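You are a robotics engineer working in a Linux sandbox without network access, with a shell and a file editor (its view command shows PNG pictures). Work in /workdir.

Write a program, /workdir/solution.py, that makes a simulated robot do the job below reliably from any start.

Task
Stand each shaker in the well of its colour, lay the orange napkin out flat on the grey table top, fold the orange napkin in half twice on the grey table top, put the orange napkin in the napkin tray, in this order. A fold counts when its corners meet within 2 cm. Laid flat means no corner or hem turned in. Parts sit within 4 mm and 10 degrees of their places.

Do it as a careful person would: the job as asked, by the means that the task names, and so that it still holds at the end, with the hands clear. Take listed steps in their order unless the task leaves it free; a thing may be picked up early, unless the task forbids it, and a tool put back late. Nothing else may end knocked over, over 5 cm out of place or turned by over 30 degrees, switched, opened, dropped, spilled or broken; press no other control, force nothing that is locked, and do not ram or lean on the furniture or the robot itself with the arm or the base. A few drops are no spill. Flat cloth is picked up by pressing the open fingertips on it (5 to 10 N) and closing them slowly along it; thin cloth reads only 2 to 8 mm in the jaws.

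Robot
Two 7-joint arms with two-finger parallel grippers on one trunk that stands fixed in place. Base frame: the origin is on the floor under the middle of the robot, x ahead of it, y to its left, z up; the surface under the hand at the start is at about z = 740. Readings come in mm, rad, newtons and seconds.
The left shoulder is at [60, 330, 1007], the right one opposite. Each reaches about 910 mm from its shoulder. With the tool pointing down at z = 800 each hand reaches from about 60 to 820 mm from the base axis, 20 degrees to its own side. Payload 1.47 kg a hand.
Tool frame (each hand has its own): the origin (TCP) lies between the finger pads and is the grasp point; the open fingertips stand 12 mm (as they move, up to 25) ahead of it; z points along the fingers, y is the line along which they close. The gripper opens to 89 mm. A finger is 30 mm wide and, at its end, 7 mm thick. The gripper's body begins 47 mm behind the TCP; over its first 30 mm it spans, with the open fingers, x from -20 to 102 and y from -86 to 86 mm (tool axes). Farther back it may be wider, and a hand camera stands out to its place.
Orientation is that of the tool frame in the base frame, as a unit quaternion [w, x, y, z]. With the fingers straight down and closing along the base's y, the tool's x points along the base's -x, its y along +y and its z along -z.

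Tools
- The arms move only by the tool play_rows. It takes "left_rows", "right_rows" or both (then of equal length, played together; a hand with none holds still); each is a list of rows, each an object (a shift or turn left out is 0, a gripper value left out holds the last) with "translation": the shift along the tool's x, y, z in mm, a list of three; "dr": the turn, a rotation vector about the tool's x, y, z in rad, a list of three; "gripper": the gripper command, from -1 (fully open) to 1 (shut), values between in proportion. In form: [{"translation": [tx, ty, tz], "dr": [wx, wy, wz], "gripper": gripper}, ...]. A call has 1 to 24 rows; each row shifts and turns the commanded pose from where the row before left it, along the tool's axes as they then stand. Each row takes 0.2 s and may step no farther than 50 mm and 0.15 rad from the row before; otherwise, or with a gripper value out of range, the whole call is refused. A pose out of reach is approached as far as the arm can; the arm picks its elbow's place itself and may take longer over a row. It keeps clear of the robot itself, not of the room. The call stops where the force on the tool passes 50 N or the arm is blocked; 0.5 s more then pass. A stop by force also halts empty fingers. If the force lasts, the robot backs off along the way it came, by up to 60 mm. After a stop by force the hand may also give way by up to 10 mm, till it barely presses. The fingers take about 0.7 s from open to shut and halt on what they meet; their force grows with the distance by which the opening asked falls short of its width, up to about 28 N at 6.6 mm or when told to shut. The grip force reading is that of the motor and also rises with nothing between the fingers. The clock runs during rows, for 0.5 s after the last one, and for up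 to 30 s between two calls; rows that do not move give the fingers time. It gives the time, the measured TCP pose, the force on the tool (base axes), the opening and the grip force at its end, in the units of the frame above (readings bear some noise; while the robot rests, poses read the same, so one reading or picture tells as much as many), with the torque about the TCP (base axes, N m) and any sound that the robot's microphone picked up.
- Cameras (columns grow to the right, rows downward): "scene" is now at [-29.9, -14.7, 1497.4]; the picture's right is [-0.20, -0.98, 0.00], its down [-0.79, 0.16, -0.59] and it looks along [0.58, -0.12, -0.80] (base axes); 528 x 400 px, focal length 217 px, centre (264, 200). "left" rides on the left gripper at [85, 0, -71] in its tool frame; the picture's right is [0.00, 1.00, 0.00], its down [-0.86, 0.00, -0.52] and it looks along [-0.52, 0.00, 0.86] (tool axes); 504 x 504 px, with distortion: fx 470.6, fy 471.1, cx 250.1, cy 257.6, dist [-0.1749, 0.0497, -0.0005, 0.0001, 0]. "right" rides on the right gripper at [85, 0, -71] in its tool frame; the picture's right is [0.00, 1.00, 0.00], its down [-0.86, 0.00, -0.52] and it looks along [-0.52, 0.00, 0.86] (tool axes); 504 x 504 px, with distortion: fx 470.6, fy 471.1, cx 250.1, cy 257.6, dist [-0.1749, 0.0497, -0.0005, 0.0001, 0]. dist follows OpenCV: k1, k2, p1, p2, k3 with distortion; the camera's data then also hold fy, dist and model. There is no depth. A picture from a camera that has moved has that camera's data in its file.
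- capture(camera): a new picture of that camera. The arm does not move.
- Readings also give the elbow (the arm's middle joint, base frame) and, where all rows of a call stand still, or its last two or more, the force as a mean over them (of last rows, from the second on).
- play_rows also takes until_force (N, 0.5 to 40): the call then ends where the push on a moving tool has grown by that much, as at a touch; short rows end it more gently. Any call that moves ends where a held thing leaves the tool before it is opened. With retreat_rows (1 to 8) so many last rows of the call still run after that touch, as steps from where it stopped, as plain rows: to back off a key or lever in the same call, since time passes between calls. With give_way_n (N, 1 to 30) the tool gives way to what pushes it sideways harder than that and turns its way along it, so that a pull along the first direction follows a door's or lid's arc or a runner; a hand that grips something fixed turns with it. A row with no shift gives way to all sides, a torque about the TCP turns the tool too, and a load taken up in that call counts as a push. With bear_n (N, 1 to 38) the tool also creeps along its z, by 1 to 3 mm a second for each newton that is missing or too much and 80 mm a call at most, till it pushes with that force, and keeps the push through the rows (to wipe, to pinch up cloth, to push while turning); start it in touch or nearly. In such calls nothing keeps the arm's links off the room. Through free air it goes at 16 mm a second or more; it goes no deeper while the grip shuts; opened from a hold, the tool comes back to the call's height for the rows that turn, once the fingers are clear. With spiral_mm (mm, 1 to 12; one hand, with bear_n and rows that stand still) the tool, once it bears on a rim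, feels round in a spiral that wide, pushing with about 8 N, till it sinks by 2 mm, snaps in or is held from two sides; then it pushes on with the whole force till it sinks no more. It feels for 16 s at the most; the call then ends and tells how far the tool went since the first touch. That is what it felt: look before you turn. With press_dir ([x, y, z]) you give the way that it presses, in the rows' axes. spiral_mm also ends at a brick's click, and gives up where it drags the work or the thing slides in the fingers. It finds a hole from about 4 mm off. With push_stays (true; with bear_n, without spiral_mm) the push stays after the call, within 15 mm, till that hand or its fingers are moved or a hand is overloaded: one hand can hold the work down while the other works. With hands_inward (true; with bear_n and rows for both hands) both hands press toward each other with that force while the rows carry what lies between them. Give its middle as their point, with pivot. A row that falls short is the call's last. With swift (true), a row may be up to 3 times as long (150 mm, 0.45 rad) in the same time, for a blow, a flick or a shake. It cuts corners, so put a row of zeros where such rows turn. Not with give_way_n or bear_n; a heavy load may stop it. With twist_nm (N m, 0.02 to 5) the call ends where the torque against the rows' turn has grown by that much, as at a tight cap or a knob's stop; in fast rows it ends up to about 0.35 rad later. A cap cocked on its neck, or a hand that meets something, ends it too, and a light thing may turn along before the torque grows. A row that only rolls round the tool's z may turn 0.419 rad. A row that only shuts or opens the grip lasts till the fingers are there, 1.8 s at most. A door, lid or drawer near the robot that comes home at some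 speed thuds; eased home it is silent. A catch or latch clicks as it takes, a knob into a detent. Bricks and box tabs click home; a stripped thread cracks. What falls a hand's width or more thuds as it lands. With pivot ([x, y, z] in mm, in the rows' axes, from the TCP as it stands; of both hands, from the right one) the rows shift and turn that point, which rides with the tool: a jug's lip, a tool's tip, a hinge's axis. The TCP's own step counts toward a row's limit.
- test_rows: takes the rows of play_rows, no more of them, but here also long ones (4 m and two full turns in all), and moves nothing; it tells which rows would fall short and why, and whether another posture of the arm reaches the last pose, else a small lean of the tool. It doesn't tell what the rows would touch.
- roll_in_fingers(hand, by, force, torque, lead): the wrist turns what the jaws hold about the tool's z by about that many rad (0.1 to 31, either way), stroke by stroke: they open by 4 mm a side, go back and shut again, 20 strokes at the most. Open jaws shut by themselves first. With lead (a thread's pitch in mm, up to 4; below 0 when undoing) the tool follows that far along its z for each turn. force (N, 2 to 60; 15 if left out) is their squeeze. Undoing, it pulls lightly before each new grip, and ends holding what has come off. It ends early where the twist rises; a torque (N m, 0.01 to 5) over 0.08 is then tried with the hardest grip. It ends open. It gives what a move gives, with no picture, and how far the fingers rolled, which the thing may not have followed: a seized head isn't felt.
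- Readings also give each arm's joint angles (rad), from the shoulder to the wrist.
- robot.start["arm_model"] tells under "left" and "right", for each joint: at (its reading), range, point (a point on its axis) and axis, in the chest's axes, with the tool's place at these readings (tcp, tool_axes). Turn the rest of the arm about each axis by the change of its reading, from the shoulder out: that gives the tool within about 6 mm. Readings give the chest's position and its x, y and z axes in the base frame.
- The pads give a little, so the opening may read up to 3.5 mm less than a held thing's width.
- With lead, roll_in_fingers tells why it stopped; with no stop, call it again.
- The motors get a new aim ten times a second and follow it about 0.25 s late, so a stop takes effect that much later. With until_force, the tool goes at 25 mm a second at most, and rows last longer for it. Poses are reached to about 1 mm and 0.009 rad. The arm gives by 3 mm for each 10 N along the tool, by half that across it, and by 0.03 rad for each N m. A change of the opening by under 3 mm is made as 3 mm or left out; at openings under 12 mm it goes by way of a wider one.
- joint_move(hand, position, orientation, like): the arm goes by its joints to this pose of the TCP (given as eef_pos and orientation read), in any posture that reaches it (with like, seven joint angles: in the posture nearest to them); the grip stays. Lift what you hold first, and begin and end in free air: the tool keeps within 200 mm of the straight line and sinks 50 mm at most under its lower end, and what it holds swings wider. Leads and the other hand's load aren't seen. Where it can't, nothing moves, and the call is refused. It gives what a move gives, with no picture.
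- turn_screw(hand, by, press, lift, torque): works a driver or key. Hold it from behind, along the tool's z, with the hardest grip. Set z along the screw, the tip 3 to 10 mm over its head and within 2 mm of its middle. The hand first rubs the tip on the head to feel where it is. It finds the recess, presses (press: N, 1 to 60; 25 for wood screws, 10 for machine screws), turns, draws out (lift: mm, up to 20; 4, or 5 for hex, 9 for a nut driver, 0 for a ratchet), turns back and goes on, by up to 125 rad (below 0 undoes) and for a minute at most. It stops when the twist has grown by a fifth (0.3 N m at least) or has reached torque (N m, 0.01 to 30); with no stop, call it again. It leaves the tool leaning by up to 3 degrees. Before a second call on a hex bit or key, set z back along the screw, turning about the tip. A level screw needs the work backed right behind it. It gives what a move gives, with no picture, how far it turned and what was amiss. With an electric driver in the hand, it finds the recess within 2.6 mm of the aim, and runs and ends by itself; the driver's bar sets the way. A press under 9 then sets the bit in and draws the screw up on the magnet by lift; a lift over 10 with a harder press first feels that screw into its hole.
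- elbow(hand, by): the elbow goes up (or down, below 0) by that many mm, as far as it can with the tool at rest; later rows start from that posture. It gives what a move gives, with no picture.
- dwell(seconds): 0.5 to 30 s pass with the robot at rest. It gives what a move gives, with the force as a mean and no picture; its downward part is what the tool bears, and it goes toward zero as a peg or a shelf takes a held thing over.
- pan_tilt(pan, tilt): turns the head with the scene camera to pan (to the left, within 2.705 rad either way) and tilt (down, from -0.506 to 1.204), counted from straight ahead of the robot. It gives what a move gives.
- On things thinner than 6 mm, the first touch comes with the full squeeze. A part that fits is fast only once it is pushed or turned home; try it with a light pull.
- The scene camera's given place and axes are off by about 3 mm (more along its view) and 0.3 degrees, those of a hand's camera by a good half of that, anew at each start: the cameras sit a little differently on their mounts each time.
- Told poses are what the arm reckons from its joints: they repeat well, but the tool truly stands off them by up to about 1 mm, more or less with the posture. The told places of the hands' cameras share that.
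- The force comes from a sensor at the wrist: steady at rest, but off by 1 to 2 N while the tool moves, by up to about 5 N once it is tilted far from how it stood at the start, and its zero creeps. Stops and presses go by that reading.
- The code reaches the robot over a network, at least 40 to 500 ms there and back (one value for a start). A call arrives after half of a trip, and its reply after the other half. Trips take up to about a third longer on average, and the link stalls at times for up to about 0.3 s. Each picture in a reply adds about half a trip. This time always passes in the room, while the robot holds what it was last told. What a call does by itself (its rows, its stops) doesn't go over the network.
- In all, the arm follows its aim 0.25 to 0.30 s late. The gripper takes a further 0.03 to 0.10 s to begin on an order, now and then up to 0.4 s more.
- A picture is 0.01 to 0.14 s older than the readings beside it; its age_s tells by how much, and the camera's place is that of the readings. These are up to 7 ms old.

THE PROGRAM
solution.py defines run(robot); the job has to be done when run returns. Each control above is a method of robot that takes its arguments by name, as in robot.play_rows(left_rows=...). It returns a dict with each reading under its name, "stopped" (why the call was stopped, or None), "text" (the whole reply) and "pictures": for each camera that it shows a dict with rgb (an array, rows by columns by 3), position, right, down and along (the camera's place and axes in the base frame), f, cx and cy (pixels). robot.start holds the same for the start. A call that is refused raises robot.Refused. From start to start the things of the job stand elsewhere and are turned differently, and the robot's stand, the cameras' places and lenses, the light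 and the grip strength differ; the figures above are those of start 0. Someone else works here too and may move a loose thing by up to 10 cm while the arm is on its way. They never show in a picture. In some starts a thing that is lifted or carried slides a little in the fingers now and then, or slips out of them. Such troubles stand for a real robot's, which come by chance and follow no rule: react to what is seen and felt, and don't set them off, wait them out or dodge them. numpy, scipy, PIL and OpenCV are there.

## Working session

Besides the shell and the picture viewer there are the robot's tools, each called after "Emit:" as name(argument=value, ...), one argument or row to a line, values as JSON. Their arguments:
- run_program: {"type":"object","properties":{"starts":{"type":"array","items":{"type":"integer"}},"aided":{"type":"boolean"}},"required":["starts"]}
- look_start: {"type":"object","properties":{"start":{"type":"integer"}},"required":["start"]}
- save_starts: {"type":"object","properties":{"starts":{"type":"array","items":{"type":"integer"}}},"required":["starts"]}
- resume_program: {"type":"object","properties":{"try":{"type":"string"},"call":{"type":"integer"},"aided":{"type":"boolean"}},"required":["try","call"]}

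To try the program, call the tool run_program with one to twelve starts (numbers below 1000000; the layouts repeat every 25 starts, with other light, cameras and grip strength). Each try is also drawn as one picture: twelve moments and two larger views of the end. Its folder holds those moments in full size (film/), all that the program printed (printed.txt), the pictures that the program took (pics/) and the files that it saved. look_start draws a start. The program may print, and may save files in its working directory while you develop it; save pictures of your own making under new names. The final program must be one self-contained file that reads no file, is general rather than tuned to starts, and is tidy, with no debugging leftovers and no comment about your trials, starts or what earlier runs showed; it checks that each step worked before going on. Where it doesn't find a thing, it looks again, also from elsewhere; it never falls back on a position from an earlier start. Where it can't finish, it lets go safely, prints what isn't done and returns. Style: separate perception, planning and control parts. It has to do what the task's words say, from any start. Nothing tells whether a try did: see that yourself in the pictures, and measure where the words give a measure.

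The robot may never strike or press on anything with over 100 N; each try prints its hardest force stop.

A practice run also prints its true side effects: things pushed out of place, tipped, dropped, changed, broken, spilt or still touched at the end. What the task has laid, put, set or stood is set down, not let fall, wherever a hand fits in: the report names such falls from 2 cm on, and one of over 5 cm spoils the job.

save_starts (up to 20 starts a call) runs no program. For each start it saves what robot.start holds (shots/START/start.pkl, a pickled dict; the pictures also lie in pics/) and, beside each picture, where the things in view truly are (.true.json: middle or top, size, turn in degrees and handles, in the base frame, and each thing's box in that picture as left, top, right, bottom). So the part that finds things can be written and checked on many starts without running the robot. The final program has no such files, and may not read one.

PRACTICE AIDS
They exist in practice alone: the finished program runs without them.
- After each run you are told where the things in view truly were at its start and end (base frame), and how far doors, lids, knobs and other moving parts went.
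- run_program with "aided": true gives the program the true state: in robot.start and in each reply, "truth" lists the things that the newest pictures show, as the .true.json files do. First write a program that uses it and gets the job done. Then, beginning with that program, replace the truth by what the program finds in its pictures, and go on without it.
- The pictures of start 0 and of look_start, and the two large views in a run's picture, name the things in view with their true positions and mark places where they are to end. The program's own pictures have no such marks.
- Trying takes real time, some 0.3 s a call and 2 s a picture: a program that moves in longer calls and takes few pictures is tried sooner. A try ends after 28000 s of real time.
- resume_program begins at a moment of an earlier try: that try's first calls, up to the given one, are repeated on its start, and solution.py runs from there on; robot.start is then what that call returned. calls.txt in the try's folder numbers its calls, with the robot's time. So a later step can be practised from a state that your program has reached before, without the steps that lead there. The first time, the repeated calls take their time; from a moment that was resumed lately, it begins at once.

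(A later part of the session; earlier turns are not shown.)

View /workdir/m0.png

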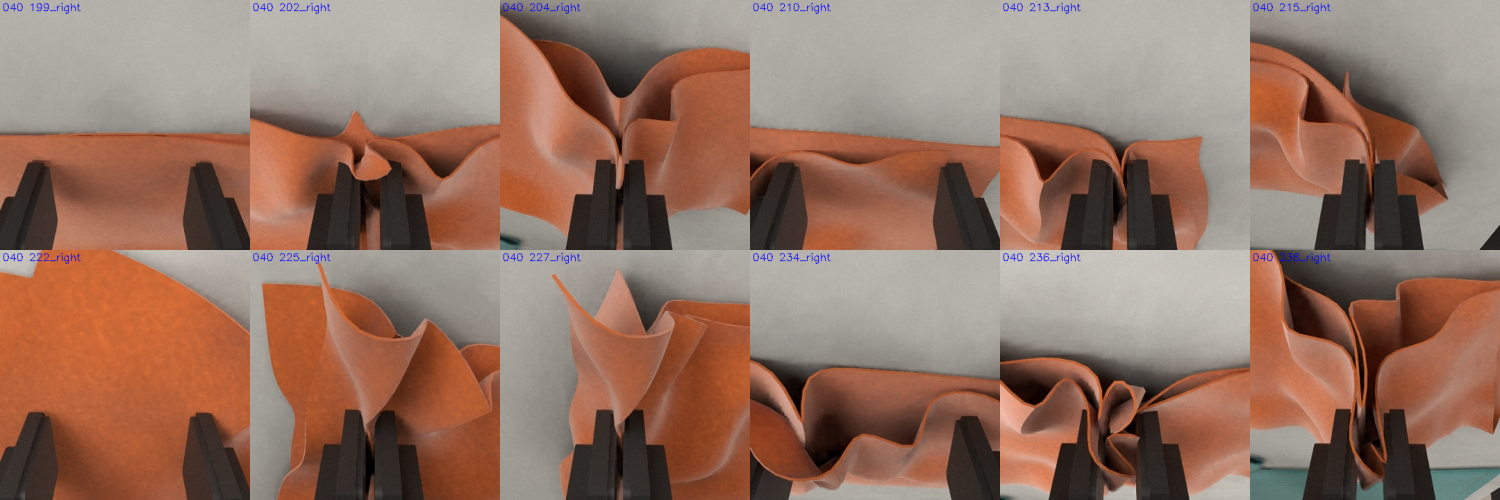

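```bash
cd /workdir && ls && wc -l src/*.py && cat build.sh && cat src/a_head.py src/f_control.py
```

```text
__pycache__
build.sh
camlib.py
ed.py
exp
last.sh
lg.sh
lg2.sh
m0.png
m1.png
m2.png
mont.py
offl.py
pics
r.png
runs
shots
show.py
solution.py
src
src_bak1
src_bak2
src_bak3
src_bak4
start0
t1.py
t10.py
t11.py
t12.py
t13.py
t2.py
t3.py
t4.py
t5.py
t6.py
t7.py
t8.py
t9.py
   223 src/a_head.py
   345 src/b_percep.py
   163 src/c_napkin.py
   280 src/d_plan.py
   268 src/e_clothplan.py
   199 src/f_control.py
   239 src/g_shakers.py
   281 src/h_cloth.py
   112 src/lib0.py
  2110 total
#!/bin/bash
cd /workdir; cat src/[a-y]_*.py "$@" > solution.py; python3 -m py_compile solution.py; date
"""Stand the shakers in their wells, spread the napkin, fold it twice and lay it in the tray.

Lengths are in mm, angles in rad, forces in N; places are in the base frame unless named otherwise.
The file has five parts: geometry, perception, planning, control and the job's steps.
"""
import copy
import math
from dataclasses import dataclass, field, replace
from functools import lru_cache
from itertools import permutations, product, zip_longest

import cv2
import numpy as np
from scipy import ndimage
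from scipy.optimize import linear_sum_assignment
from scipy.spatial import KDTree
from scipy.spatial.transform import Rotation

HANDS = ("left", "right")
TABLE_Z, TABLE_DEPTH = 740.0, 718.0

COLOURS = ("red", "yellow", "green", "black", "blue")   # the wells' order along the stand
SHAKER_RADIUS, SHAKER_HEIGHT = 18.0, 64.0
CAP_HOLE_CIRCLE = 8.0                                   # radius on which six of a cap's seven holes lie
FILLING_SIZE, FILLING_OFFSET = (50.0, 34.0), 5.0        # the filling's middle lies this far toward the foot
STAND_SIZE = (288.0, 60.0)
STAND_TOP = TABLE_Z + 22.0
WELL_PITCH, WELL_RADIUS, RING_RADIUS = 56.0, 19.0, 25.3
WELL_FLOOR = TABLE_Z + 8.0
TRAY_SIZE, TRAY_WALL = (196.0, 196.0), 8.0
TRAY_RIM, TRAY_FLOOR = TABLE_Z + 24.0, TABLE_Z + 5.0
NAPKIN_SIDE = 273.0

FULL_GAP, FINGER_WIDTH = 89.0, 30.0
CAMERA_IN_TOOL = np.array([85.0, 0.0, -71.0])
CAMERA_PITCH = 0.546                                    # at this tilt of the tool its camera looks straight down
UP = np.array([0.0, 0.0, 1.0])


class Trouble(Exception):
    """A step did not work out as planned."""


# ======================================================================================================
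# Geometry
# ======================================================================================================

def norm(v):
    return float(np.linalg.norm(v))


def unit(v):
    v = np.asarray(v, float)
    return v / (np.linalg.norm(v) + 1e-12)


def heading(angle):
    return np.array([math.cos(angle), math.sin(angle)])


def azimuth(v):
    return math.atan2(v[1], v[0])


def left_of(v):
    return np.array([-v[1], v[0]])


def wrap(angle, period=2 * math.pi):
    return (angle + period / 2) % period - period / 2


def at_height(xy, z):
    """Points of the plan, given a height."""
    xy = np.asarray(xy, float)[..., :2]
    return np.concatenate([xy, np.full(xy.shape[:-1] + (1,), float(z))], axis=-1)


def turn_matrix(vector):
    return Rotation.from_rotvec(vector).as_matrix()


def turn_vector(matrix):
    return Rotation.from_matrix(matrix).as_rotvec()


def tool_frame(yaw, tilt=0.0):
    """Tool axes with the fingers down and the camera's side toward yaw; tilt swings the tips toward yaw."""
    out = at_height(heading(yaw), 0.0)
    z = out * math.sin(tilt) - UP * math.cos(tilt)
    x = out * math.cos(tilt) + UP * math.sin(tilt)
    return np.column_stack([x, np.cross(z, x), z])


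def leaned(frame, toward, angle):
    """The frame with the tool's back end leaned toward a direction of the plan."""
    return turn_matrix(angle * at_height(left_of(unit(toward)), 0.0)) @ frame


def closing_yaw(direction, near):
    """Of the two yaws at which the fingers close along this direction, the one nearest to a given yaw."""
    return near + wrap(azimuth(direction) + math.pi / 2 - near, math.pi)


def fingertip_pose(xy, height, frame):
    """The tool pose that has the shut fingers' tips at this height over the table."""
    return at_height(xy, TABLE_Z + height) - tip_length(0.0) * frame[:, 2], frame


def camera_pose(place, yaw=0.0, tilt=CAMERA_PITCH):
    """The tool pose that brings the hand's camera to this place."""
    frame = tool_frame(yaw, tilt)
    return np.asarray(place, float) - frame @ CAMERA_IN_TOOL, frame


def tip_length(gap):
    """How far the fingertips stand ahead of the TCP; the fingers swing on links."""
    return math.sqrt(61.6 ** 2 - (gap / 2 - 6.0) ** 2) - 36.1


def gripper_boxes(gap):
    """The gripper as boxes (low corner, high corner) in the tool frame; the fingers' boxes come first."""
    tip, inner = tip_length(gap), gap / 2
    elbow_y, elbow_z = np.interp(gap, [0, 44, 89], [54, 73, 87]), np.interp(gap, [0, 44, 89], [-35, -46, -64])
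    half = [((-16, inner, tip - 9), (16, inner + 7.5, tip)),
            ((-16, inner, tip - 40), (16, inner + 14.5, tip - 8)),
            ((-16, inner + 1, -50), (16, inner + 17, tip - 40)),
            ((-16, max(inner - 10, 0), -50), (16, inner + 1, tip - 50))]
    for share in (0.33, 0.66, 1.0):
        y = inner + 17 + share * (elbow_y - inner - 17)
        z = tip - 44 + (share - 0.33) * (elbow_z - tip + 44)
        half.append(((-9, y - 16, z - 22), (9, y, z)))
    boxes = []
    for low, high in half:
        boxes += [(low, high), ((low[0], -high[1], low[2]), (high[0], -low[1], high[2]))]
    boxes += [((-26, -53, -100), (26, 53, -47)), ((-38, -50, -250), (38, 50, -100)),
              ((-58, -16, -121), (-30, 16, -79)), ((72, -14, -101), (109, 14, -64))]
    return [(np.array(low, float), np.array(high, float)) for low, high in boxes]


@dataclass
class Slab:
    """An upright box on the table, such as the stand or the tray."""
    centre: np.ndarray
    yaw: float
    size: tuple
    top: float

    def point(self, along, across=0.0):
        axis = heading(self.yaw)
        return self.centre + along * axis + across * left_of(axis)

    def outline(self):
        """Points all round its edge."""
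        shares = np.linspace(-0.5, 0.5, 17)
        return np.array([self.point(*np.multiply(pair, self.size)) for share in shares for end in (-0.5, 0.5)
                         for pair in ((share, end), (end, share))])

    def moved(self, shift, turn):
        return replace(self, centre=self.centre + shift, yaw=self.yaw + turn)

    def distance(self, xy):
        """Signed distance in the plan from the outline."""
        axis = heading(self.yaw)
        offset = np.asarray(xy)[..., :2] - self.centre
        over = np.abs(np.stack([offset @ axis, offset @ left_of(axis)], -1)) - np.array(self.size) / 2
        return np.linalg.norm(np.maximum(over, 0), axis=-1) + np.minimum(over.max(-1), 0)


@dataclass
class Quad:
    """A four-sided outline in the plan; its corners run anticlockwise, side k from corner k to corner k + 1."""
    corners: np.ndarray

    @property
    def centre(self):
        return self.corners.mean(0)

    @property
    def sides(self):
        return np.roll(self.corners, -1, 0) - self.corners

    @property
    def lengths(self):
        return np.linalg.norm(self.sides, axis=1)

    def facing(self, direction):
        """The same outline, numbered so that side 0 is the one that faces this direction."""
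        first = np.argmax([-left_of(unit(side)) @ direction for side in self.sides])
        return Quad(np.roll(self.corners, -first, 0))

    def diagonal(self, k):
        """The direction in which corner k points."""
        return unit(self.corners[k] - self.corners[k - 2])


def well_of(stand, colour):
    return stand.point((COLOURS.index(colour) - 2) * WELL_PITCH)


class Grid:
    """A raster over the plan; rows run along x and columns along y."""

    def __init__(self, low, high, step):
        self.low, self.step = np.array(low, float), float(step)
        axes = [np.arange(a, b + step / 2, step) for a, b in zip(low, high)]
        self.xy = np.stack(np.meshgrid(*axes, indexing="ij"), -1)
        self.shape = self.xy.shape[:2]

    @classmethod
    def around(cls, centre, half, step):
        return cls(np.asarray(centre)[:2] - half, np.asarray(centre)[:2] + half, step)

    def place(self, cells):
        return self.low + np.asarray(cells, float) * self.step

    def read(self, layer, xy, order=1):
        """The layer's values at points of the plan; zero outside the raster."""
        cells = (np.asarray(xy, float)[..., :2] - self.low) / self.step
        values = ndimage.map_coordinates(layer.astype(np.float32), cells.reshape(-1, 2).T, order=order)
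        return values.reshape(cells.shape[:-1])


# ======================================================================================================
# Control
# ======================================================================================================

EASY_POSTURE = [0.0, 0.0, 0.0, 1.8, 0.0, 1.3, 0.0]      # elbow up, wrist in the middle of its range
REST = {"left": camera_pose((400, 400, 1230)), "right": camera_pose((400, -400, 1230))}
TRAVEL_Z = TABLE_Z + 130.0                              # above this the fingers pass over everything


@dataclass
class Step:
    """A waypoint of one hand; what is None stays as it is. It takes at least so many rows."""
    position: np.ndarray = None
    frame: np.ndarray = None
    gap: float = None
    rows: int = 1


class Arms:
    """The robot's hands and cameras, moved in terms of base-frame poses."""

    def __init__(self, robot):
        self.robot = robot
        self.readings = dict(robot.start)
        self.tints = {}

    def _take(self, reply):
        self.readings.update(reply)
        return reply

    def pose(self, hand):
        w, x, y, z = self.readings[hand + "_orientation"]
        return np.array(self.readings[hand + "_eef_pos"], float), Rotation.from_quat([x, y, z, w]).as_matrix()

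    def position(self, hand):
        return self.pose(hand)[0]

    def gap(self, hand):
        return self.readings[hand + "_finger_gap"]

    def force(self, hand):
        return np.array(self.readings[hand + "_contact_force"], float)

    def look(self, camera):
        """A new picture, with the camera's colour cast taken out."""
        data = self._take(self.robot.capture(camera=camera))["pictures"][camera]
        picture = Picture(data, self.pose(camera), self.gap(camera)) if camera in HANDS else Picture(data)
        if camera not in self.tints:
            self.tints[camera] = picture.table_tint().astype(np.float32)
        picture.rgb /= self.tints[camera]
        return picture

    def _rows(self, ways, pace):
        """Rows for each hand's list of steps; the hands reach their n-th steps together."""
        poses = {hand: self.pose(hand) for hand in ways}
        rows = {hand: [] for hand in ways}
        for steps in zip_longest(*ways.values(), fillvalue=Step()):
            legs, count = {}, 1
            for hand, step in zip(ways, steps):
                position, frame = poses[hand]
                shift = np.zeros(3) if step.position is None else step.position - position
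                turn = np.zeros(3) if step.frame is None else turn_vector(frame.T @ step.frame)
                legs[hand] = (frame, shift, turn, step.gap)
                poses[hand] = (position + shift, frame @ turn_matrix(turn))
                count = max(count, step.rows, math.ceil(norm(shift) / pace), math.ceil(norm(turn) / 0.14))
            for hand, (frame, shift, turn, gap) in legs.items():
                for k in range(count):
                    row = {"translation": ((frame @ turn_matrix(turn * k / count)).T @ shift / count).tolist(),
                           "dr": (turn / count).tolist()}
                    if gap is not None:
                        row["gripper"] = float(np.clip(1 - 2 * gap / FULL_GAP, -1, 1))
                    rows[hand].append(row)
        return rows

    def move(self, ways, pace=48.0, **options):
        """Play {hand: [Step, ...]} at up to pace mm a row. Returns why it was stopped, or None."""
        rows = self._rows(ways, pace)
        for first in range(0, len(next(iter(rows.values()))), 24):
            batch = {hand + "_rows": rows[hand][first:first + 24] for hand in rows}
            stopped = self._take(self.robot.play_rows(**batch, **options))["stopped"]
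            if stopped:
                return stopped
        return None

    def is_at(self, hand, position, frame, within=5.0):
        now, axes = self.pose(hand)
        return norm(now - position) < within and norm(turn_vector(axes.T @ frame)) < 0.06

    def swing(self, hand, position, frame):
        """Go by the joints into an easy posture; for free air only."""
        x, y, z, w = Rotation.from_matrix(frame).as_quat()
        try:
            self._take(self.robot.joint_move(hand=hand, position=[float(v) for v in position],
                                             orientation=[float(v) for v in (w, x, y, z)], like=EASY_POSTURE))
        except self.robot.Refused as refusal:
            raise Trouble(f"the {hand} arm cannot get there: {refusal}") from refusal

    def travel(self, goals, gap=None):
        """Take empty hands to {hand: (position, frame)}, passing over the things on the table."""
        ways = {}
        for hand, (position, frame) in goals.items():
            now = self.position(hand)
            ways[hand] = [Step(at_height(now, max(now[2], TRAVEL_Z))),
                          Step(at_height(position, max(position[2], TRAVEL_Z)), frame, gap), Step(position)]
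        self.move(ways)
        for hand, (position, frame) in goals.items():
            if not self.is_at(hand, position, frame):
                now = self.position(hand)
                self.move({hand: [Step(at_height(now, max(now[2], TRAVEL_Z + 60)))]})
                self.swing(hand, at_height(position, max(position[2], TRAVEL_Z + 60)), frame)
                self.move({hand: [Step(position, frame, gap)]})
                if not self.is_at(hand, position, frame):
                    raise Trouble(f"the {hand} hand fell short of {np.round(position)}")

    def rest(self, *hands):
        away = {hand: REST[hand] for hand in hands or HANDS if not self.is_at(hand, *REST[hand])}
        if away:
            self.travel(away, FULL_GAP)

    def settle(self, hand, position, frame):
        """Come to rest at a pose, as exactly as the arm allows."""
        for _ in range(3):
            self.move({hand: [Step(position, frame), Step(rows=2)]}, pace=25.0)
            if norm(self.position(hand) - position) < 0.35:
                break

    def feel_down(self, hand, z, force):
        """Go down to this height, or till the hand meets something. Returns whether it did."""
        return bool(self.move({hand: [Step(at_height(self.position(hand), z))]}, pace=4.0, until_force=force))

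    def set_gap(self, gap, *hands):
        self.move({hand: [Step(gap=gap)] for hand in hands})

    def down_in_tool(self, hand):
        return (self.pose(hand)[1].T @ -UP).tolist()

    def fingertips(self, hand):
        position, frame = self.pose(hand)
        return position + tip_length(self.gap(hand)) * frame[:, 2]

    def yaw(self, hand):
        return azimuth(self.pose(hand)[1][:, 0])

    def make_way(self, hand, xy):
        """Rest this hand well to its side of a place where the other is going to work."""
        position, frame = REST[hand]
        goal = np.array([position[0], SIDES[hand] * max(abs(position[1]), SIDES[hand] * xy[1] + 280.0), position[2]])
        if not self.is_at(hand, goal, frame):
            self.travel({hand: (goal, frame)}, FULL_GAP)

    def hover(self, strokes):
        """Bring the fingers over their strokes, where their cameras see the cloth below."""
        self.travel({hand: (at_height(stroke.start, TRAVEL_Z), stroke.frame) for hand, stroke in strokes.items()},
                    max(stroke.gaps[0] for stroke in strokes.values()))

    def touch_down(self, strokes, floor=0.0):
        """Lower the fingertips onto the cloth where their strokes start."""
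        poses = {hand: fingertip_pose(stroke.start, floor + 11.0 + stroke.rise, stroke.frame) for hand, stroke in strokes.items()}
        self.move({hand: [Step(position + 16 * UP, frame, strokes[hand].gaps[0]), Step(position, rows=2)]
                   for hand, (position, frame) in poses.items()})
        for hand, pose in poses.items():
            if not self.is_at(hand, *pose):
                raise Trouble(f"the {hand} hand does not get down to the cloth")
            self.feel_down(hand, TABLE_Z + 10.0, 3.0)

    def rub(self, strokes, force):
        """Run the strokes slowly, with the fingertips pressed down by this force."""
        count = math.ceil(max(max(abs(s.gaps[1] - s.gaps[0]), norm(s.end - s.start)) for s in strokes.values()) / 6.5)
        ways = {}
        for hand, stroke in strokes.items():
            # A row that only works the grip would last till the fingers stand still, hence the slight rise.
            shift = at_height(stroke.end - stroke.start, 0.02 * count)
            ways[hand] = [Step(rows=4), *(Step(self.position(hand) + share * shift, gap=np.interp(share, (0, 1), stroke.gaps))
                                          for share in np.linspace(0, 1, count + 1)[1:]), Step(rows=4)]
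        self.move(ways, bear_n=force, press_dir=self.down_in_tool(next(iter(strokes))))

    def holds(self, hand, width):
        return abs(self.gap(hand) - width) < 5.0

    def is_gripping(self, hand):
        return self.gap(hand) > 20.0 and self.readings[hand + "_grasp_force"] > 8.0

    def holds_cloth(self, hand, least=0.3):
        return least < self.gap(hand) < 16.0

    def carry_cloth(self, waypoints, pace):
        """Take the cloth through a list of {hand: (position, frame)}; the hands must arrive with it."""
        stopped = self.move({hand: [Step(*waypoint[hand]) for waypoint in waypoints] for hand in waypoints[0]}, pace)
        for hand, pose in waypoints[-1].items():
            if not self.holds_cloth(hand):
                raise Trouble(f"the napkin has slipped from the {hand} hand")
        for hand, pose in waypoints[-1].items():
            if not self.is_at(hand, *pose, within=14.0):
                raise Trouble(f"the {hand} hand has fallen short with the napkin: {stopped}")

    def lift(self, height, *hands):
        self.move({hand: [Step(self.position(hand) + height * UP)] for hand in hands}, pace=15.0)
```

```bash
cd /workdir && cat src/h_cloth.py
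```

```text
# ---- napkin ------------------------------------------------------------------------------------------

def look_down(arms, xy, height=500.0, yaw=0.0):
    """A picture from above this place, by the hand on its side."""
    hand = "left" if xy[1] > 0 else "right"
    place = at_height(xy - 0.1 * height * heading(yaw), TABLE_Z + height)
    arms.travel({hand: camera_pose(place, yaw), other_hand(hand): REST[other_hand(hand)]}, FULL_GAP)
    return arms.look(hand)


def locate_tray(arms, world):
    if tray := find_tray([look_down(arms, world.tray.centre)], world.table):
        world.tray = tray
    else:
        survey(arms, world)


def view_napkin(arms, world, yaw=0.0):
    """A top view of the whole napkin; where it isn't in view, it is looked for again."""
    for height in (500.0, 530.0, 560.0, 560.0):
        z = TABLE_Z + world.floor(world.napkin) + 1.5 + 2.5 * world.folds
        try:
            napkin = Napkin(look_down(arms, world.napkin, height, yaw), Grid.around(world.napkin, 290, 1.0), z)
        except Trouble:
            survey(arms, world)
            continue
        world.napkin = napkin.outline.min(0) / 2 + napkin.outline.max(0) / 2
        if not napkin.cut_off:
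            return napkin
    raise Trouble("the napkin is not wholly in view")


def measure_napkin(arms, world):
    """A top view of the napkin, and its quad free of the camera's error."""
    yaws = (-0.9, 0.9)
    centre, views = world.napkin, []
    for yaw in yaws:
        world.napkin = centre
        views.append(view_napkin(arms, world, yaw=yaw))
    if norm(views[0].centre - views[1].centre) > 9.0:
        raise Trouble("the napkin has been moved")
    return views[1], without_camera_error([view.quad for view in views], yaws)


def take_corner(arms, world, napkin, hand, corner, yaw):
    """Pinch a corner after a close look at it. Returns the pinch's size from CORNER_PINCHES."""
    lies_open = napkin.area > 0.7 * NAPKIN_SIDE ** 2
    for size in range(int(lies_open), len(CORNER_PINCHES)):
        gap = CORNER_PINCHES[size][1]
        arms.hover({hand: pinch_at(corner_point(corner, size), yaw, gap)})
        close = Napkin(arms.look(hand), Grid.around(corner.tip, 90, 0.7), napkin.z)
        seen = [c for c in close.corners if norm(c.tip - corner.tip) < 35 and c.outward @ corner.outward > 0.75]
        corner = max(seen, key=lambda c: c.quality - norm(c.tip - corner.tip) / 100, default=corner)
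        if np.linalg.norm(close.outline - corner.tip, axis=1).min() > 10.0:
            raise Trouble("the napkin's corner is not where it lay")
        pinch = pinch_at(corner_point(corner, size), closing_yaw(corner.outward, yaw), gap, corner.outward * lies_open)
        arms.touch_down({hand: pinch}, world.floor(pinch.start))
        arms.rub({hand: pinch}, 8.0)
        if arms.holds_cloth(hand, 1.3):
            return CORNER_PINCHES[size]
        arms.rub({hand: Stroke(pinch.end, pinch.start, pinch.yaw, (0.0, gap))}, 4.0)
    raise Trouble(f"the {hand} hand gets no hold on the napkin's corner")


def hem_poses(middle, yaw, span, height, yaws):
    """Both hands' poses at the ends of a held hem that lies square to this yaw."""
    return {hand: reaching_pose(hand, middle + SIDES[hand] * span / 2 * left_of(heading(yaw)), height, tool_frame(yaws[hand]))
            for hand in HANDS}


def pull_taut(arms, middle, yaw, span, yaws):
    """Part the hands by steps till the hem between them is taut. Returns the span at which it is just straight."""
    def tension():
        arms.move({hand: [Step(*pose), Step(rows=3)] for hand, pose in hem_poses(middle, yaw, span, 330.0, yaws).items()})
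        return (arms.force("right") - arms.force("left"))[:2] @ left_of(heading(yaw)) / 2

    slack = tension()
    while span < NAPKIN_SIDE - 10 and all(map(arms.holds_cloth, HANDS)):
        span += 8.0
        pull = tension() - slack
        if pull > 1.2:
            return span - 2.0 - 1.5 * pull
    return span


def hang_and_lay(arms, world, napkin, plan):
    """Take two corners, let the napkin hang from them and draw it down onto the work area."""
    area = world.work_area
    first, second = plan.corners
    arms.make_way(second, plan.corners[first].tip)
    grips = [take_corner(arms, world, napkin, first, plan.corners[first], plan.yaws[first])]
    point, upright = arms.fingertips(first)[:2], arms.pose(first)[1]
    arms.carry_cloth([{first: fingertip_pose(point, 6.0, upright)},
                      {first: aside_pose(point, upright, corner_point(plan.corners[second], 0))}], 25.0)
    grips.append(take_corner(arms, world, napkin, second, plan.corners[second], plan.yaws[second]))
    tips = {hand: arms.fingertips(hand)[:2] for hand in HANDS}
    away, aside = unit(tips[first] - tips[second]), arms.pose(first)[1]

    span = NAPKIN_SIDE - np.sum(grips) / math.sqrt(2) - 4.0
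    apart = np.clip(span - norm(tips[first] - tips[second]), 0.0, 40.0)
    start, start_yaw = (tips[first] + tips[second]) / 2, azimuth(tips["left"] - tips["right"]) - math.pi / 2
    hang = area.point(-plan.lead * 40.0)
    way = [{first: fingertip_pose(tips[first] + 0.75 * apart * away, 40.0, aside),
            second: fingertip_pose(tips[second] - 0.25 * apart * away, 40.0, arms.pose(second)[1])}]
    for share, height in ((0.33, 170.0), (0.66, 280.0), (1.0, 330.0)):
        yaws = {hand: plan.yaws[hand] + share * (plan.laid_yaws[hand] - plan.yaws[hand]) for hand in HANDS}
        way.append(hem_poses(start + share * (hang - start), start_yaw + share * wrap(area.yaw - start_yaw), span, height, yaws))
    arms.carry_cloth(way, 30.0)
    span = pull_taut(arms, hang, area.yaw, span, plan.laid_yaws)

    length = 0.5 * span + 115.0
    way = [hem_poses(area.point(plan.lead * (length - 122.0 - before)), area.yaw, span, max(height, 4.0), plan.laid_yaws)
           for before, height in laying_way(length, 65.0)]
    arms.carry_cloth(way[:1], 25.0)
    arms.carry_cloth(way[1:], 20.0)
    for hand in HANDS:
        arms.feel_down(hand, TABLE_Z + 15.0, 3.0)
    gap = max(gap for _, gap in grips) + 8.0
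    arms.rub({hand: Stroke(np.zeros(2), (gap / 2 + 2.0) * laid_outward(area, hand, plan.lead), plan.laid_yaws[hand], (0.0, gap))
              for hand in HANDS}, 6.0)
    arms.lift(30.0, *HANDS)
    world.napkin = area.centre


def smooth_corner(arms, world, napkin, k):
    """Hold the cloth down with one finger and stroke a blunt corner outward with the other."""
    outward, reach = napkin.quad.diagonal(k), max(14.0, napkin.corner_gaps()[k])
    start = napkin.quad.corners[k] - (18.0 + reach) * outward
    cost, hand, yaw = best_pinch(world, start, outward)
    if cost == math.inf:
        raise Trouble("a corner of the napkin is out of reach")
    stroke = {hand: Stroke(start, start + reach * outward, yaw, (16.0, 14.0 + 2 * reach))}
    arms.make_way(other_hand(hand), start)
    arms.hover(stroke)
    if not napkin.is_unmoved(arms.look(hand)):
        raise Trouble("the napkin has been moved")
    arms.touch_down(stroke)
    arms.rub(stroke, 6.0)
    arms.lift(25.0, hand)


def trail_out(arms, world, hand):
    """Lay the napkin that hangs from one hand across the work area, so that it trails behind the hand."""
    area = world.work_area
    ahead = unit(area.point(-0.6, SIDES[hand]) - area.centre)
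    frame = tool_frame(closing_yaw(ahead, arms.yaw(hand)))
    way = [reaching_pose(hand, area.centre + (160.0 - before) * ahead, max(height, 5.0), frame)
           for before, height in laying_way(330.0, 20.0)]
    arms.move({hand: [Step(*reaching_pose(hand, arms.fingertips(hand)[:2], 330.0, arms.pose(hand)[1]))]}, pace=30.0)
    arms.move({hand: [Step(*pose) for pose in way]}, pace=24.0)
    world.napkin = area.centre


def draw_out(arms, world, napkin):
    """Lift the napkin by one tip and trail it across the work area, which bares other corners."""
    plan = plan_draw(world, napkin, world.chance)
    if plan is None:
        raise Trouble("the napkin lies where no hand can take it")
    hand, tip, yaw = plan
    arms.make_way(other_hand(hand), min(tip.tip, world.work_area.point(0.0, -SIDES[hand] * 150.0), key=lambda xy: SIDES[hand] * xy[1]))
    take_corner(arms, world, napkin, hand, tip, yaw)
    world.folds = 0
    trail_out(arms, world, hand)
    let_go(arms, world)


def let_go(arms, world):
    """Lay down whatever the hands still hold, and open them."""
    empty = [hand for hand in HANDS if not arms.holds_cloth(hand)]
    holding = [hand for hand in HANDS if hand not in empty]
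    if empty:
        arms.set_gap(48.0, *empty)
        arms.lift(40.0, *empty)
    if len(holding) == 1 and arms.fingertips(holding[0])[2] > TABLE_Z + 35.0:
        arms.make_way(empty[0], world.work_area.point(0.0, SIDES[empty[0]] * 150.0))
        trail_out(arms, world, holding[0])
    if holding:
        arms.move({hand: [Step(arms.position(hand) - max(arms.fingertips(hand)[2] - TABLE_Z - 10.0, 0.0) * UP)] for hand in holding}, pace=20.0)
        arms.set_gap(48.0, *holding)
        arms.lift(40.0, *holding)


def flatten(arms, world, napkin):
    """One step toward a flat napkin."""
    gaps = napkin.corner_gaps()
    if napkin.quad.lengths.min() > 0.94 * NAPKIN_SIDE and 6.0 <= gaps.max() < 32.0 and world.smoothings < 3:
        world.smoothings += 1
        for k in np.flatnonzero(gaps > 5.0):
            smooth_corner(arms, world, napkin, k)
        return
    world.smoothings = 0
    if plan := plan_spread(world, napkin):
        hang_and_lay(arms, world, napkin, plan)
    else:
        draw_out(arms, world, napkin)


def make_fold(arms, world, napkin, fold):
    hands = list(fold.pinches)
    middle = np.mean([pinch.start for pinch in fold.pinches.values()], axis=0)
    if len(hands) == 1:
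        arms.make_way(other_hand(hands[0]), middle)
    arms.hover(fold.pinches)
    if not napkin.is_unmoved(arms.look(hands[0])):
        raise Trouble("the napkin has been moved")
    arms.touch_down(fold.pinches)
    arms.rub(fold.pinches, 8.0)
    if not all(map(arms.holds_cloth, hands)):
        arms.rub({hand: Stroke(p.start, p.start, p.yaw, p.gaps[::-1]) for hand, p in fold.pinches.items()}, 4.0)
        raise Trouble("the fingers get no hold on the line of the fold")

    ahead = heading(azimuth(fold.lead) + fold.turn)

    def poses(point, height, turn, lean=0.0):
        spin = turn_matrix(turn * UP)[:2, :2]
        return {hand: reaching_pose(hand, point + spin @ (pinch.start - middle), height, leaned(tool_frame(pinch.yaw + turn), ahead, lean))
                for hand, pinch in fold.pinches.items()}

    way = [poses(fold.end - before * ahead, max(height, 8.0), fold.turn, fold.lean * np.interp(height, (0, 25, 55), (1, 0.67, 0)))
           for before, height in laying_way(FOLD_HANG, 50.0)]
    arms.carry_cloth([poses(middle, FOLD_HANG + 15.0, 0.0), way[0]], 20.0)
    arms.carry_cloth(way[1:], 16.0)
    leaving = [poses(fold.end + beyond * ahead, height, fold.turn, fold.lean) for beyond, height in ((28.0, 22.0), (36.0, 60.0))]
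    arms.move({hand: [Step(gap=18.0), Step(rows=2), *(Step(*waypoint[hand]) for waypoint in leaving)] for hand in hands}, pace=10.0)
    world.napkin, world.crease, world.folds = fold.end - 50.0 * ahead, ahead, world.folds + 1


def put_in_tray(arms, world, napkin, plan):
    """Pinch the crease that faces the tray and slide the folded napkin over the rim."""
    hand, pinch, way = plan
    arms.make_way(other_hand(hand), pinch.start)
    arms.hover({hand: pinch})
    if not napkin.is_unmoved(arms.look(hand)):
        raise Trouble("the napkin has been moved")
    arms.touch_down({hand: pinch}, world.floor(pinch.start))
    arms.rub({hand: pinch}, 8.0)
    for poses in (way[:1], way[1:]):
        arms.carry_cloth([{hand: pose} for pose in poses], 16.0)
    arms.move({hand: [Step(gap=20.0), Step(gap=36.0), Step(rows=2)]})
    arms.lift(60.0, hand)
    world.napkin = world.tray.centre


def napkin_round(arms, world):
    """Look, and do what is due next for the napkin. Returns whether it lies folded in the tray."""
    if world.folds:
        locate_tray(arms, world)
    napkin = view_napkin(arms, world)
    if not is_neat(napkin, world.folds):
        if world.folds and not is_neat(napkin, 0):
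            draw_out(arms, world, napkin)
        else:
            world.folds = 0
            flatten(arms, world, napkin)
    elif world.folds < 2:
        napkin, quad = measure_napkin(arms, world)
        if fold := (plan_first_fold, plan_second_fold)[world.folds](world, quad):
            make_fold(arms, world, napkin, fold)
        else:
            draw_out(arms, world, napkin)
    elif is_in_tray(world, napkin):
        return True
    elif plan := plan_tray_move(world, napkin.quad):
        put_in_tray(arms, world, napkin, plan)
    else:
        draw_out(arms, world, napkin)
    return False


def do_napkin(arms, world):
    world.work_area = plan_work_area(world)
    for _ in range(14):
        try:
            if napkin_round(arms, world):
                return
        except Trouble as trouble:
            print(f"Trying again: {trouble}")
            let_go(arms, world)
    raise Trouble("the napkin does not get folded and into the tray")
```

```bash
cd /workdir && cat src/e_clothplan.py
```

```text
# ---- napkin ------------------------------------------------------------------------------------------

CORNER_PINCHES = ((3.0, 40.0), (10.0, 48.0), (12.0, 56.0))  # the outer finger's distance from the tip, and the opening
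FOLD_INSET = 17.0                   # a pinch on the first fold's line lies this far from the hem
FOLD_GAP = 40.0
FOLD_HANG = 122.0                   # the length by which the halves hang under the fingertips
CREASE_PINCH = (5.0, 30.0)          # the outer finger's distance beyond the crease, and the opening
TRAY_STANDOFF = 55.0                # the hand lays the last fold down this far before the tray
TRAY_WAY = ((185, 50), (125, 50), (60, 35), (5, 16), (0, 12))   # (distance before the end, fingertips' height)


def is_neat(napkin, folds):
    """Whether the napkin lies as the smooth rectangle that so many folds give."""
    lengths, gaps = np.sort(napkin.quad.lengths), napkin.corner_gaps()
    if folds == 0:
        return lengths[0] > 0.96 * NAPKIN_SIDE and gaps.max() < 6.0 and napkin.raggedness() < 8.0
    wanted = NAPKIN_SIDE * np.array([0.5, 0.5, 1 / folds, 1 / folds])
    return (np.abs(lengths - wanted).max() < 11.0 and gaps.max() < 14.0 and napkin.raggedness() < 12.0
            and napkin.rumpling() < 600.0)


def is_in_tray(world, napkin):
    return world.tray.distance(napkin.outline).max() < -TRAY_WALL


def laying_way(length, drag):
    """The fingertips' way, as (distance before the end, height), that lays hanging cloth down with its hem trailing.

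    The hem meets the table at a shallow angle and is dragged on, so that it cannot tuck under.
    """
    run = np.array([0.0, 0.33, 0.6, 0.79, 0.93, 1.0]) * length + np.array([0.0, 0.65, 0.85, 0.93, 1.0, 1.0]) * drag
    heights = np.array([1.0, 0.87, 0.65, 0.43, 0.2, 0.0]) * length
    return [(run[-1] + 38.0, length + 15.0), *zip(run[-1] - run, heights)]


@dataclass
class Stroke:
    """Pressed on the cloth, the fingers' middle slides from start to end while their opening changes."""
    start: np.ndarray
    end: np.ndarray
    yaw: float
    gaps: tuple
    tilt: float = 0.0       # a tilted finger touches with one corner

    @property
    def frame(self):
        return tool_frame(self.yaw, self.tilt)

    @property
    def rise(self):
        """The height of the fingertips' middle over their lowest point."""
        return FINGER_WIDTH / 2 * abs(math.sin(self.tilt))


def pinch_at(point, yaw, gap, outward=(0.0, 0.0)):
    """A pinch about this point; given an outward direction, the inner finger stays and the outer comes to it."""
    return Stroke(point, point - gap / 2 * np.asarray(outward), yaw, (gap, 0.0))


def reaching_pose(hand, xy, height, frame):
    """A fingertip pose, leaned toward the shoulder as far as the arm's reach asks for."""
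    for lean in np.arange(0.0, 0.7, 0.04):
        pose = fingertip_pose(xy, height, leaned(frame, SHOULDERS[hand][:2] - xy, lean))
        if reach_margin(hand, *pose) > 18.0:
            break
    return pose


def pinch_cost(world, hand, point, yaw):
    position, frame = fingertip_pose(point, world.floor(point), tool_frame(yaw))
    if abs(wrap(yaw - outward_yaw(hand, point))) > 2.6:
        return math.inf
    return pose_cost(world, hand, position, frame, 44.0, (), 100.0)


def best_pinch(world, point, direction):
    """The hand and the yaw for a pinch here that closes along this direction: (cost, hand, yaw)."""
    yaws = {hand: closing_yaw(direction, outward_yaw(hand, point)) for hand in HANDS}
    return min((pinch_cost(world, hand, point, yaw) - SIDES[hand] * point[1] / 200.0, hand, yaw)
               for hand, yaw in yaws.items())


def room_for(world, centres, yaw, low, high):
    """How far a rectangle (from low to high in its own axes) lies inside the bare table, for each centre."""
    patch = Grid(low, high, (high[1] - low[1]) / 14).xy.reshape(-1, 2)
    offsets = patch @ np.array([heading(yaw), left_of(heading(yaw))])
    return SURVEY_GRID.read(world.bare, np.asarray(centres)[..., None, :] + offsets).min(-1)


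def plan_work_area(world):
    """The bare place within easy reach of both hands on which the napkin is spread."""
    centres = Grid((330, -300), (600, 300), 8.0).xy.reshape(-1, 2)
    half = NAPKIN_SIDE / 2
    options = []
    for yaw in np.radians(np.arange(-30, 31, 10)):
        room = room_for(world, centres, yaw, (-half, -half), (half + 45, half))
        costs = np.linalg.norm(centres - (400, 0), axis=1) / 12 + 20 * abs(yaw) - np.minimum(room, 36.0)
        options.append((costs.min(), room[costs.argmin()], yaw, centres[costs.argmin()]))
    _, room, yaw, centre = min(options, key=lambda option: option[0])
    if room < -15.0:
        raise Trouble("there is no room on the table to spread the napkin")
    return Slab(centre, float(yaw), (NAPKIN_SIDE, NAPKIN_SIDE), TABLE_Z)


def corner_point(corner, size):
    inset, gap = CORNER_PINCHES[size]
    return corner.tip - (inset + gap / 2) * corner.outward


@dataclass
class Spread:
    """How the hands hang the napkin from two corners; the first hand in corners grips first."""
    corners: dict
    yaws: dict              # of each hand as it pinches
    laid_yaws: dict         # and as it lays the cloth down
    lead: float             # +1: the held hem ends as the far one; -1: as the near one


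def laid_outward(area, hand, lead):
    """The direction in which a hand's corner points once the napkin lies in the work area."""
    return unit(area.point(lead, SIDES[hand]) - area.centre)


def aside_pose(point, frame, other):
    """The pose in which a hand that has pinched here leaves room for a pinch at the other point."""
    away, span = unit(point - other), norm(point - other)
    lean = np.interp(span, (150.0, 260.0), (0.55, 0.0))
    return fingertip_pose(point + np.clip(118.0 - span, 0.0, 25.0) * away, 10.0, leaned(frame, away, lean))


def hands_apart(points, yaws):
    """The room between the first hand, shut and moved aside, and the second, open and upright."""
    first, second = points
    poses = ((aside_pose(points[first], tool_frame(yaws[first]), points[second]), 0.0),
             (fingertip_pose(points[second], 0.0, tool_frame(yaws[second])), 44.0))
    clouds = [position + gripper_points(gap) @ frame.T for (position, frame), gap in poses]
    return float(KDTree(clouds[0]).query(clouds[1])[0].min())


def spread_options(world, corners, lead):
    """The ways in which these hands can take these corners, each with its cost."""
    area = world.work_area
    points = {hand: corner_point(corner, 0) for hand, corner in corners.items()}
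    points = dict(sorted(points.items(), key=lambda item: -norm(item[1] - SHOULDERS[item[0]][:2])))
    turn = wrap(area.yaw + math.pi / 2 - azimuth(points["left"] - points["right"]))
    if abs(turn) > 1.95:
        return
    twists = {hand: wrap(azimuth(laid_outward(area, hand, lead)) - azimuth(corners[hand].outward) - turn) for hand in HANDS}
    for flips in product((0.0, math.pi), repeat=2):
        laid = {hand: closing_yaw(laid_outward(area, hand, lead), flip) for hand, flip in zip(HANDS, flips)}
        yaws = {hand: laid[hand] - turn - twists[hand] for hand in HANDS}
        cost = 1.0 * turn ** 2 + 0.6 * lead + 0.5 * sum(twist ** 2 for twist in twists.values())
        for hand in HANDS:
            swings = (wrap(laid[hand] - outward_yaw(hand, area.centre)), wrap(yaws[hand] - outward_yaw(hand, points[hand])))
            cost += 0.15 * pinch_cost(world, hand, points[hand], yaws[hand]) + 0.15 * wrap(laid[hand]) ** 2
            if abs(swings[0]) > 2.6 or abs(swings[0] - turn - twists[hand] - swings[1]) > math.pi:
                cost = math.inf
        if cost < math.inf:
            room = hands_apart(points, yaws)
            if room > 12.0:
                yield cost + 20.0 / room, Spread({hand: corners[hand] for hand in points}, yaws, laid, lead)


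def plan_spread(world, napkin):
    """The best two neighbouring corners to hang the napkin from, or None."""
    corners = [corner for corner in napkin.corners if corner.quality > 0.3]
    best_cost, best = 12.0, None
    for first, second in permutations(corners, 2):
        along = [(corner.along - first.along) % len(napkin.outline) / NAPKIN_SIDE for corner in corners]
        hem = (second.along - first.along) % len(napkin.outline) / NAPKIN_SIDE
        if not 110.0 < norm(second.tip - first.tip) < NAPKIN_SIDE + 12 or hem > 1.25:
            continue
        doubt = 10.0 * max(0.0, hem - 1.05) + sum(3.0 * c.quality ** 4 for c, at in zip(corners, along) if 0 < at < hem)
        doubt += sum(3.0 * (1 - c.quality) + max(0.0, 45.0 - c.bared) / 12.0 for c in (first, second))
        if napkin.area > 0.7 * NAPKIN_SIDE ** 2:
            doubt += napkin.waviness(first, second) / 3.0 + max(0.0, 0.98 - hem) * 20.0
        for lead, taken in ((-1.0, {"left": first, "right": second}), (1.0, {"left": second, "right": first})):
            for cost, spread in spread_options(world, taken, lead):
                if cost + doubt < best_cost:
                    best_cost, best = cost + doubt, spread
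    return best


@dataclass
class Fold:
    """The hands pinch the line of a fold, lift it and lay it down ahead of the two trailing halves."""
    pinches: dict
    lead: np.ndarray        # the side of the line on which the lower half lies, before it is lifted
    end: np.ndarray         # where the line's middle is laid down
    turn: float             # by which it turns on the way
    lean: float             # of the tools along their way, at its end


def plan_first_fold(world, quad):
    """Both hands take the ends of the line across the flat napkin, and lay it down away from the robot; or None."""
    area = world.work_area
    quad = quad.facing(-heading(area.yaw))
    a, b, c, d = quad.corners
    ends = {"left": (a + d) / 2, "right": (b + c) / 2}
    across = unit(ends["left"] - ends["right"])
    pinches = {hand: pinch_at(end - SIDES[hand] * FOLD_INSET * across, azimuth(SIDES[hand] * across), FOLD_GAP)
               for hand, end in ends.items()}
    if any(pinch_cost(world, hand, pinch.start, pinch.yaw) == math.inf for hand, pinch in pinches.items()):
        return None
    lead = -left_of(across)
    return Fold(pinches, lead, area.point(55.0), wrap(area.yaw - azimuth(lead)), 0.6)


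def tray_entries(world):
    """The four directions in which the folded napkin can be slid into the tray."""
    return [wrap(world.tray.yaw + k * math.pi / 2) for k in range(4)]


def before_tray(world, entry):
    return world.tray.centre - (TRAY_SIZE[0] / 2 + TRAY_STANDOFF) * heading(entry)


def plan_second_fold(world, quad):
    """One hand takes the middle of the folded strip, and lays it down with the new crease toward the tray; or None."""
    longest = np.argmax(quad.lengths)
    along = unit(quad.sides[longest] - quad.sides[longest - 2])
    options = []
    for entry, lead, hand, flip in product(tray_entries(world), (along, -along), HANDS, (0.0, math.pi)):
        end = before_tray(world, entry)
        room = float(room_for(world, end, entry, (-NAPKIN_SIDE / 2, -NAPKIN_SIDE / 4), (0.0, NAPKIN_SIDE / 4)))
        yaw = closing_yaw(lead, outward_yaw(hand, quad.centre) + flip)
        turn = wrap(entry - azimuth(lead))
        swing = wrap(yaw - outward_yaw(hand, quad.centre)) + turn + outward_yaw(hand, quad.centre) - outward_yaw(hand, end)
        reach = reach_margin(hand, *fingertip_pose(end, 0.0, leaned(tool_frame(yaw + turn), heading(entry), 0.45)))
        cost = pinch_cost(world, hand, quad.centre, yaw) + 0.5 * swing ** 2 + 0.2 * turn ** 2 - SIDES[hand] * end[1] / 200.0
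        cost += 10.0 * abs(entry) - min(room, 25.0)
        if cost < math.inf and abs(swing) < 2.6 and reach > 10.0 and room > -10.0:
            options.append((cost, Fold({hand: pinch_at(quad.centre, yaw, FOLD_GAP)}, lead, end, turn, 0.45)))
    return min(options, key=lambda option: option[0])[1] if options else None


def plan_tray_move(world, quad):
    """The hand, its pinch on the last crease, and its way from there over the tray's rim; or None."""
    quad = quad.facing(world.crease)
    outward = -left_of(unit(quad.sides[0]))
    ahead = max(map(heading, tray_entries(world)), key=lambda way: way @ outward)
    beyond, gap = CREASE_PINCH
    start = quad.corners[:2].mean(0) + (beyond - gap / 2) * outward
    cost, hand, yaw = best_pinch(world, start, outward)
    if cost == math.inf:
        return None
    pinch, end = pinch_at(start, yaw, gap, outward), world.tray.centre + 55.0 * ahead
    way = [fingertip_pose(pinch.end, world.floor(start) + 10.0, tool_frame(yaw))]
    way += [reaching_pose(hand, end - before * ahead, height, tool_frame(closing_yaw(ahead, yaw)))
            for before, height in TRAY_WAY if before < max((end - pinch.end) @ ahead, 1.0)]
    return hand, pinch, way


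def plan_draw(world, napkin, chance):
    """A hand, a tip of the napkin by which it can draw it out, and the yaw of its pinch; or None."""
    tips = list(napkin.corners)
    for along in range(0, len(napkin.outline), 30):
        tangent = unit(napkin.outline[(along + 15) % len(napkin.outline)] - napkin.outline[along - 15])
        tips.append(Corner(napkin.outline[along], -left_of(tangent), -1.0, along, 0.0))
    options = []
    for tip in tips:
        cost, hand, yaw = best_pinch(world, corner_point(tip, 0), tip.outward)
        cost = 0.2 * cost - 2.0 * tip.quality - min(tip.bared, 45.0) / 45.0 - norm(tip.tip - napkin.centre) / 150.0
        options.append((cost + chance.uniform(0.0, 1.0), hand, tip, yaw))
    cost, *draw = min(options, key=lambda option: option[0])
    return draw if cost < math.inf else None
```

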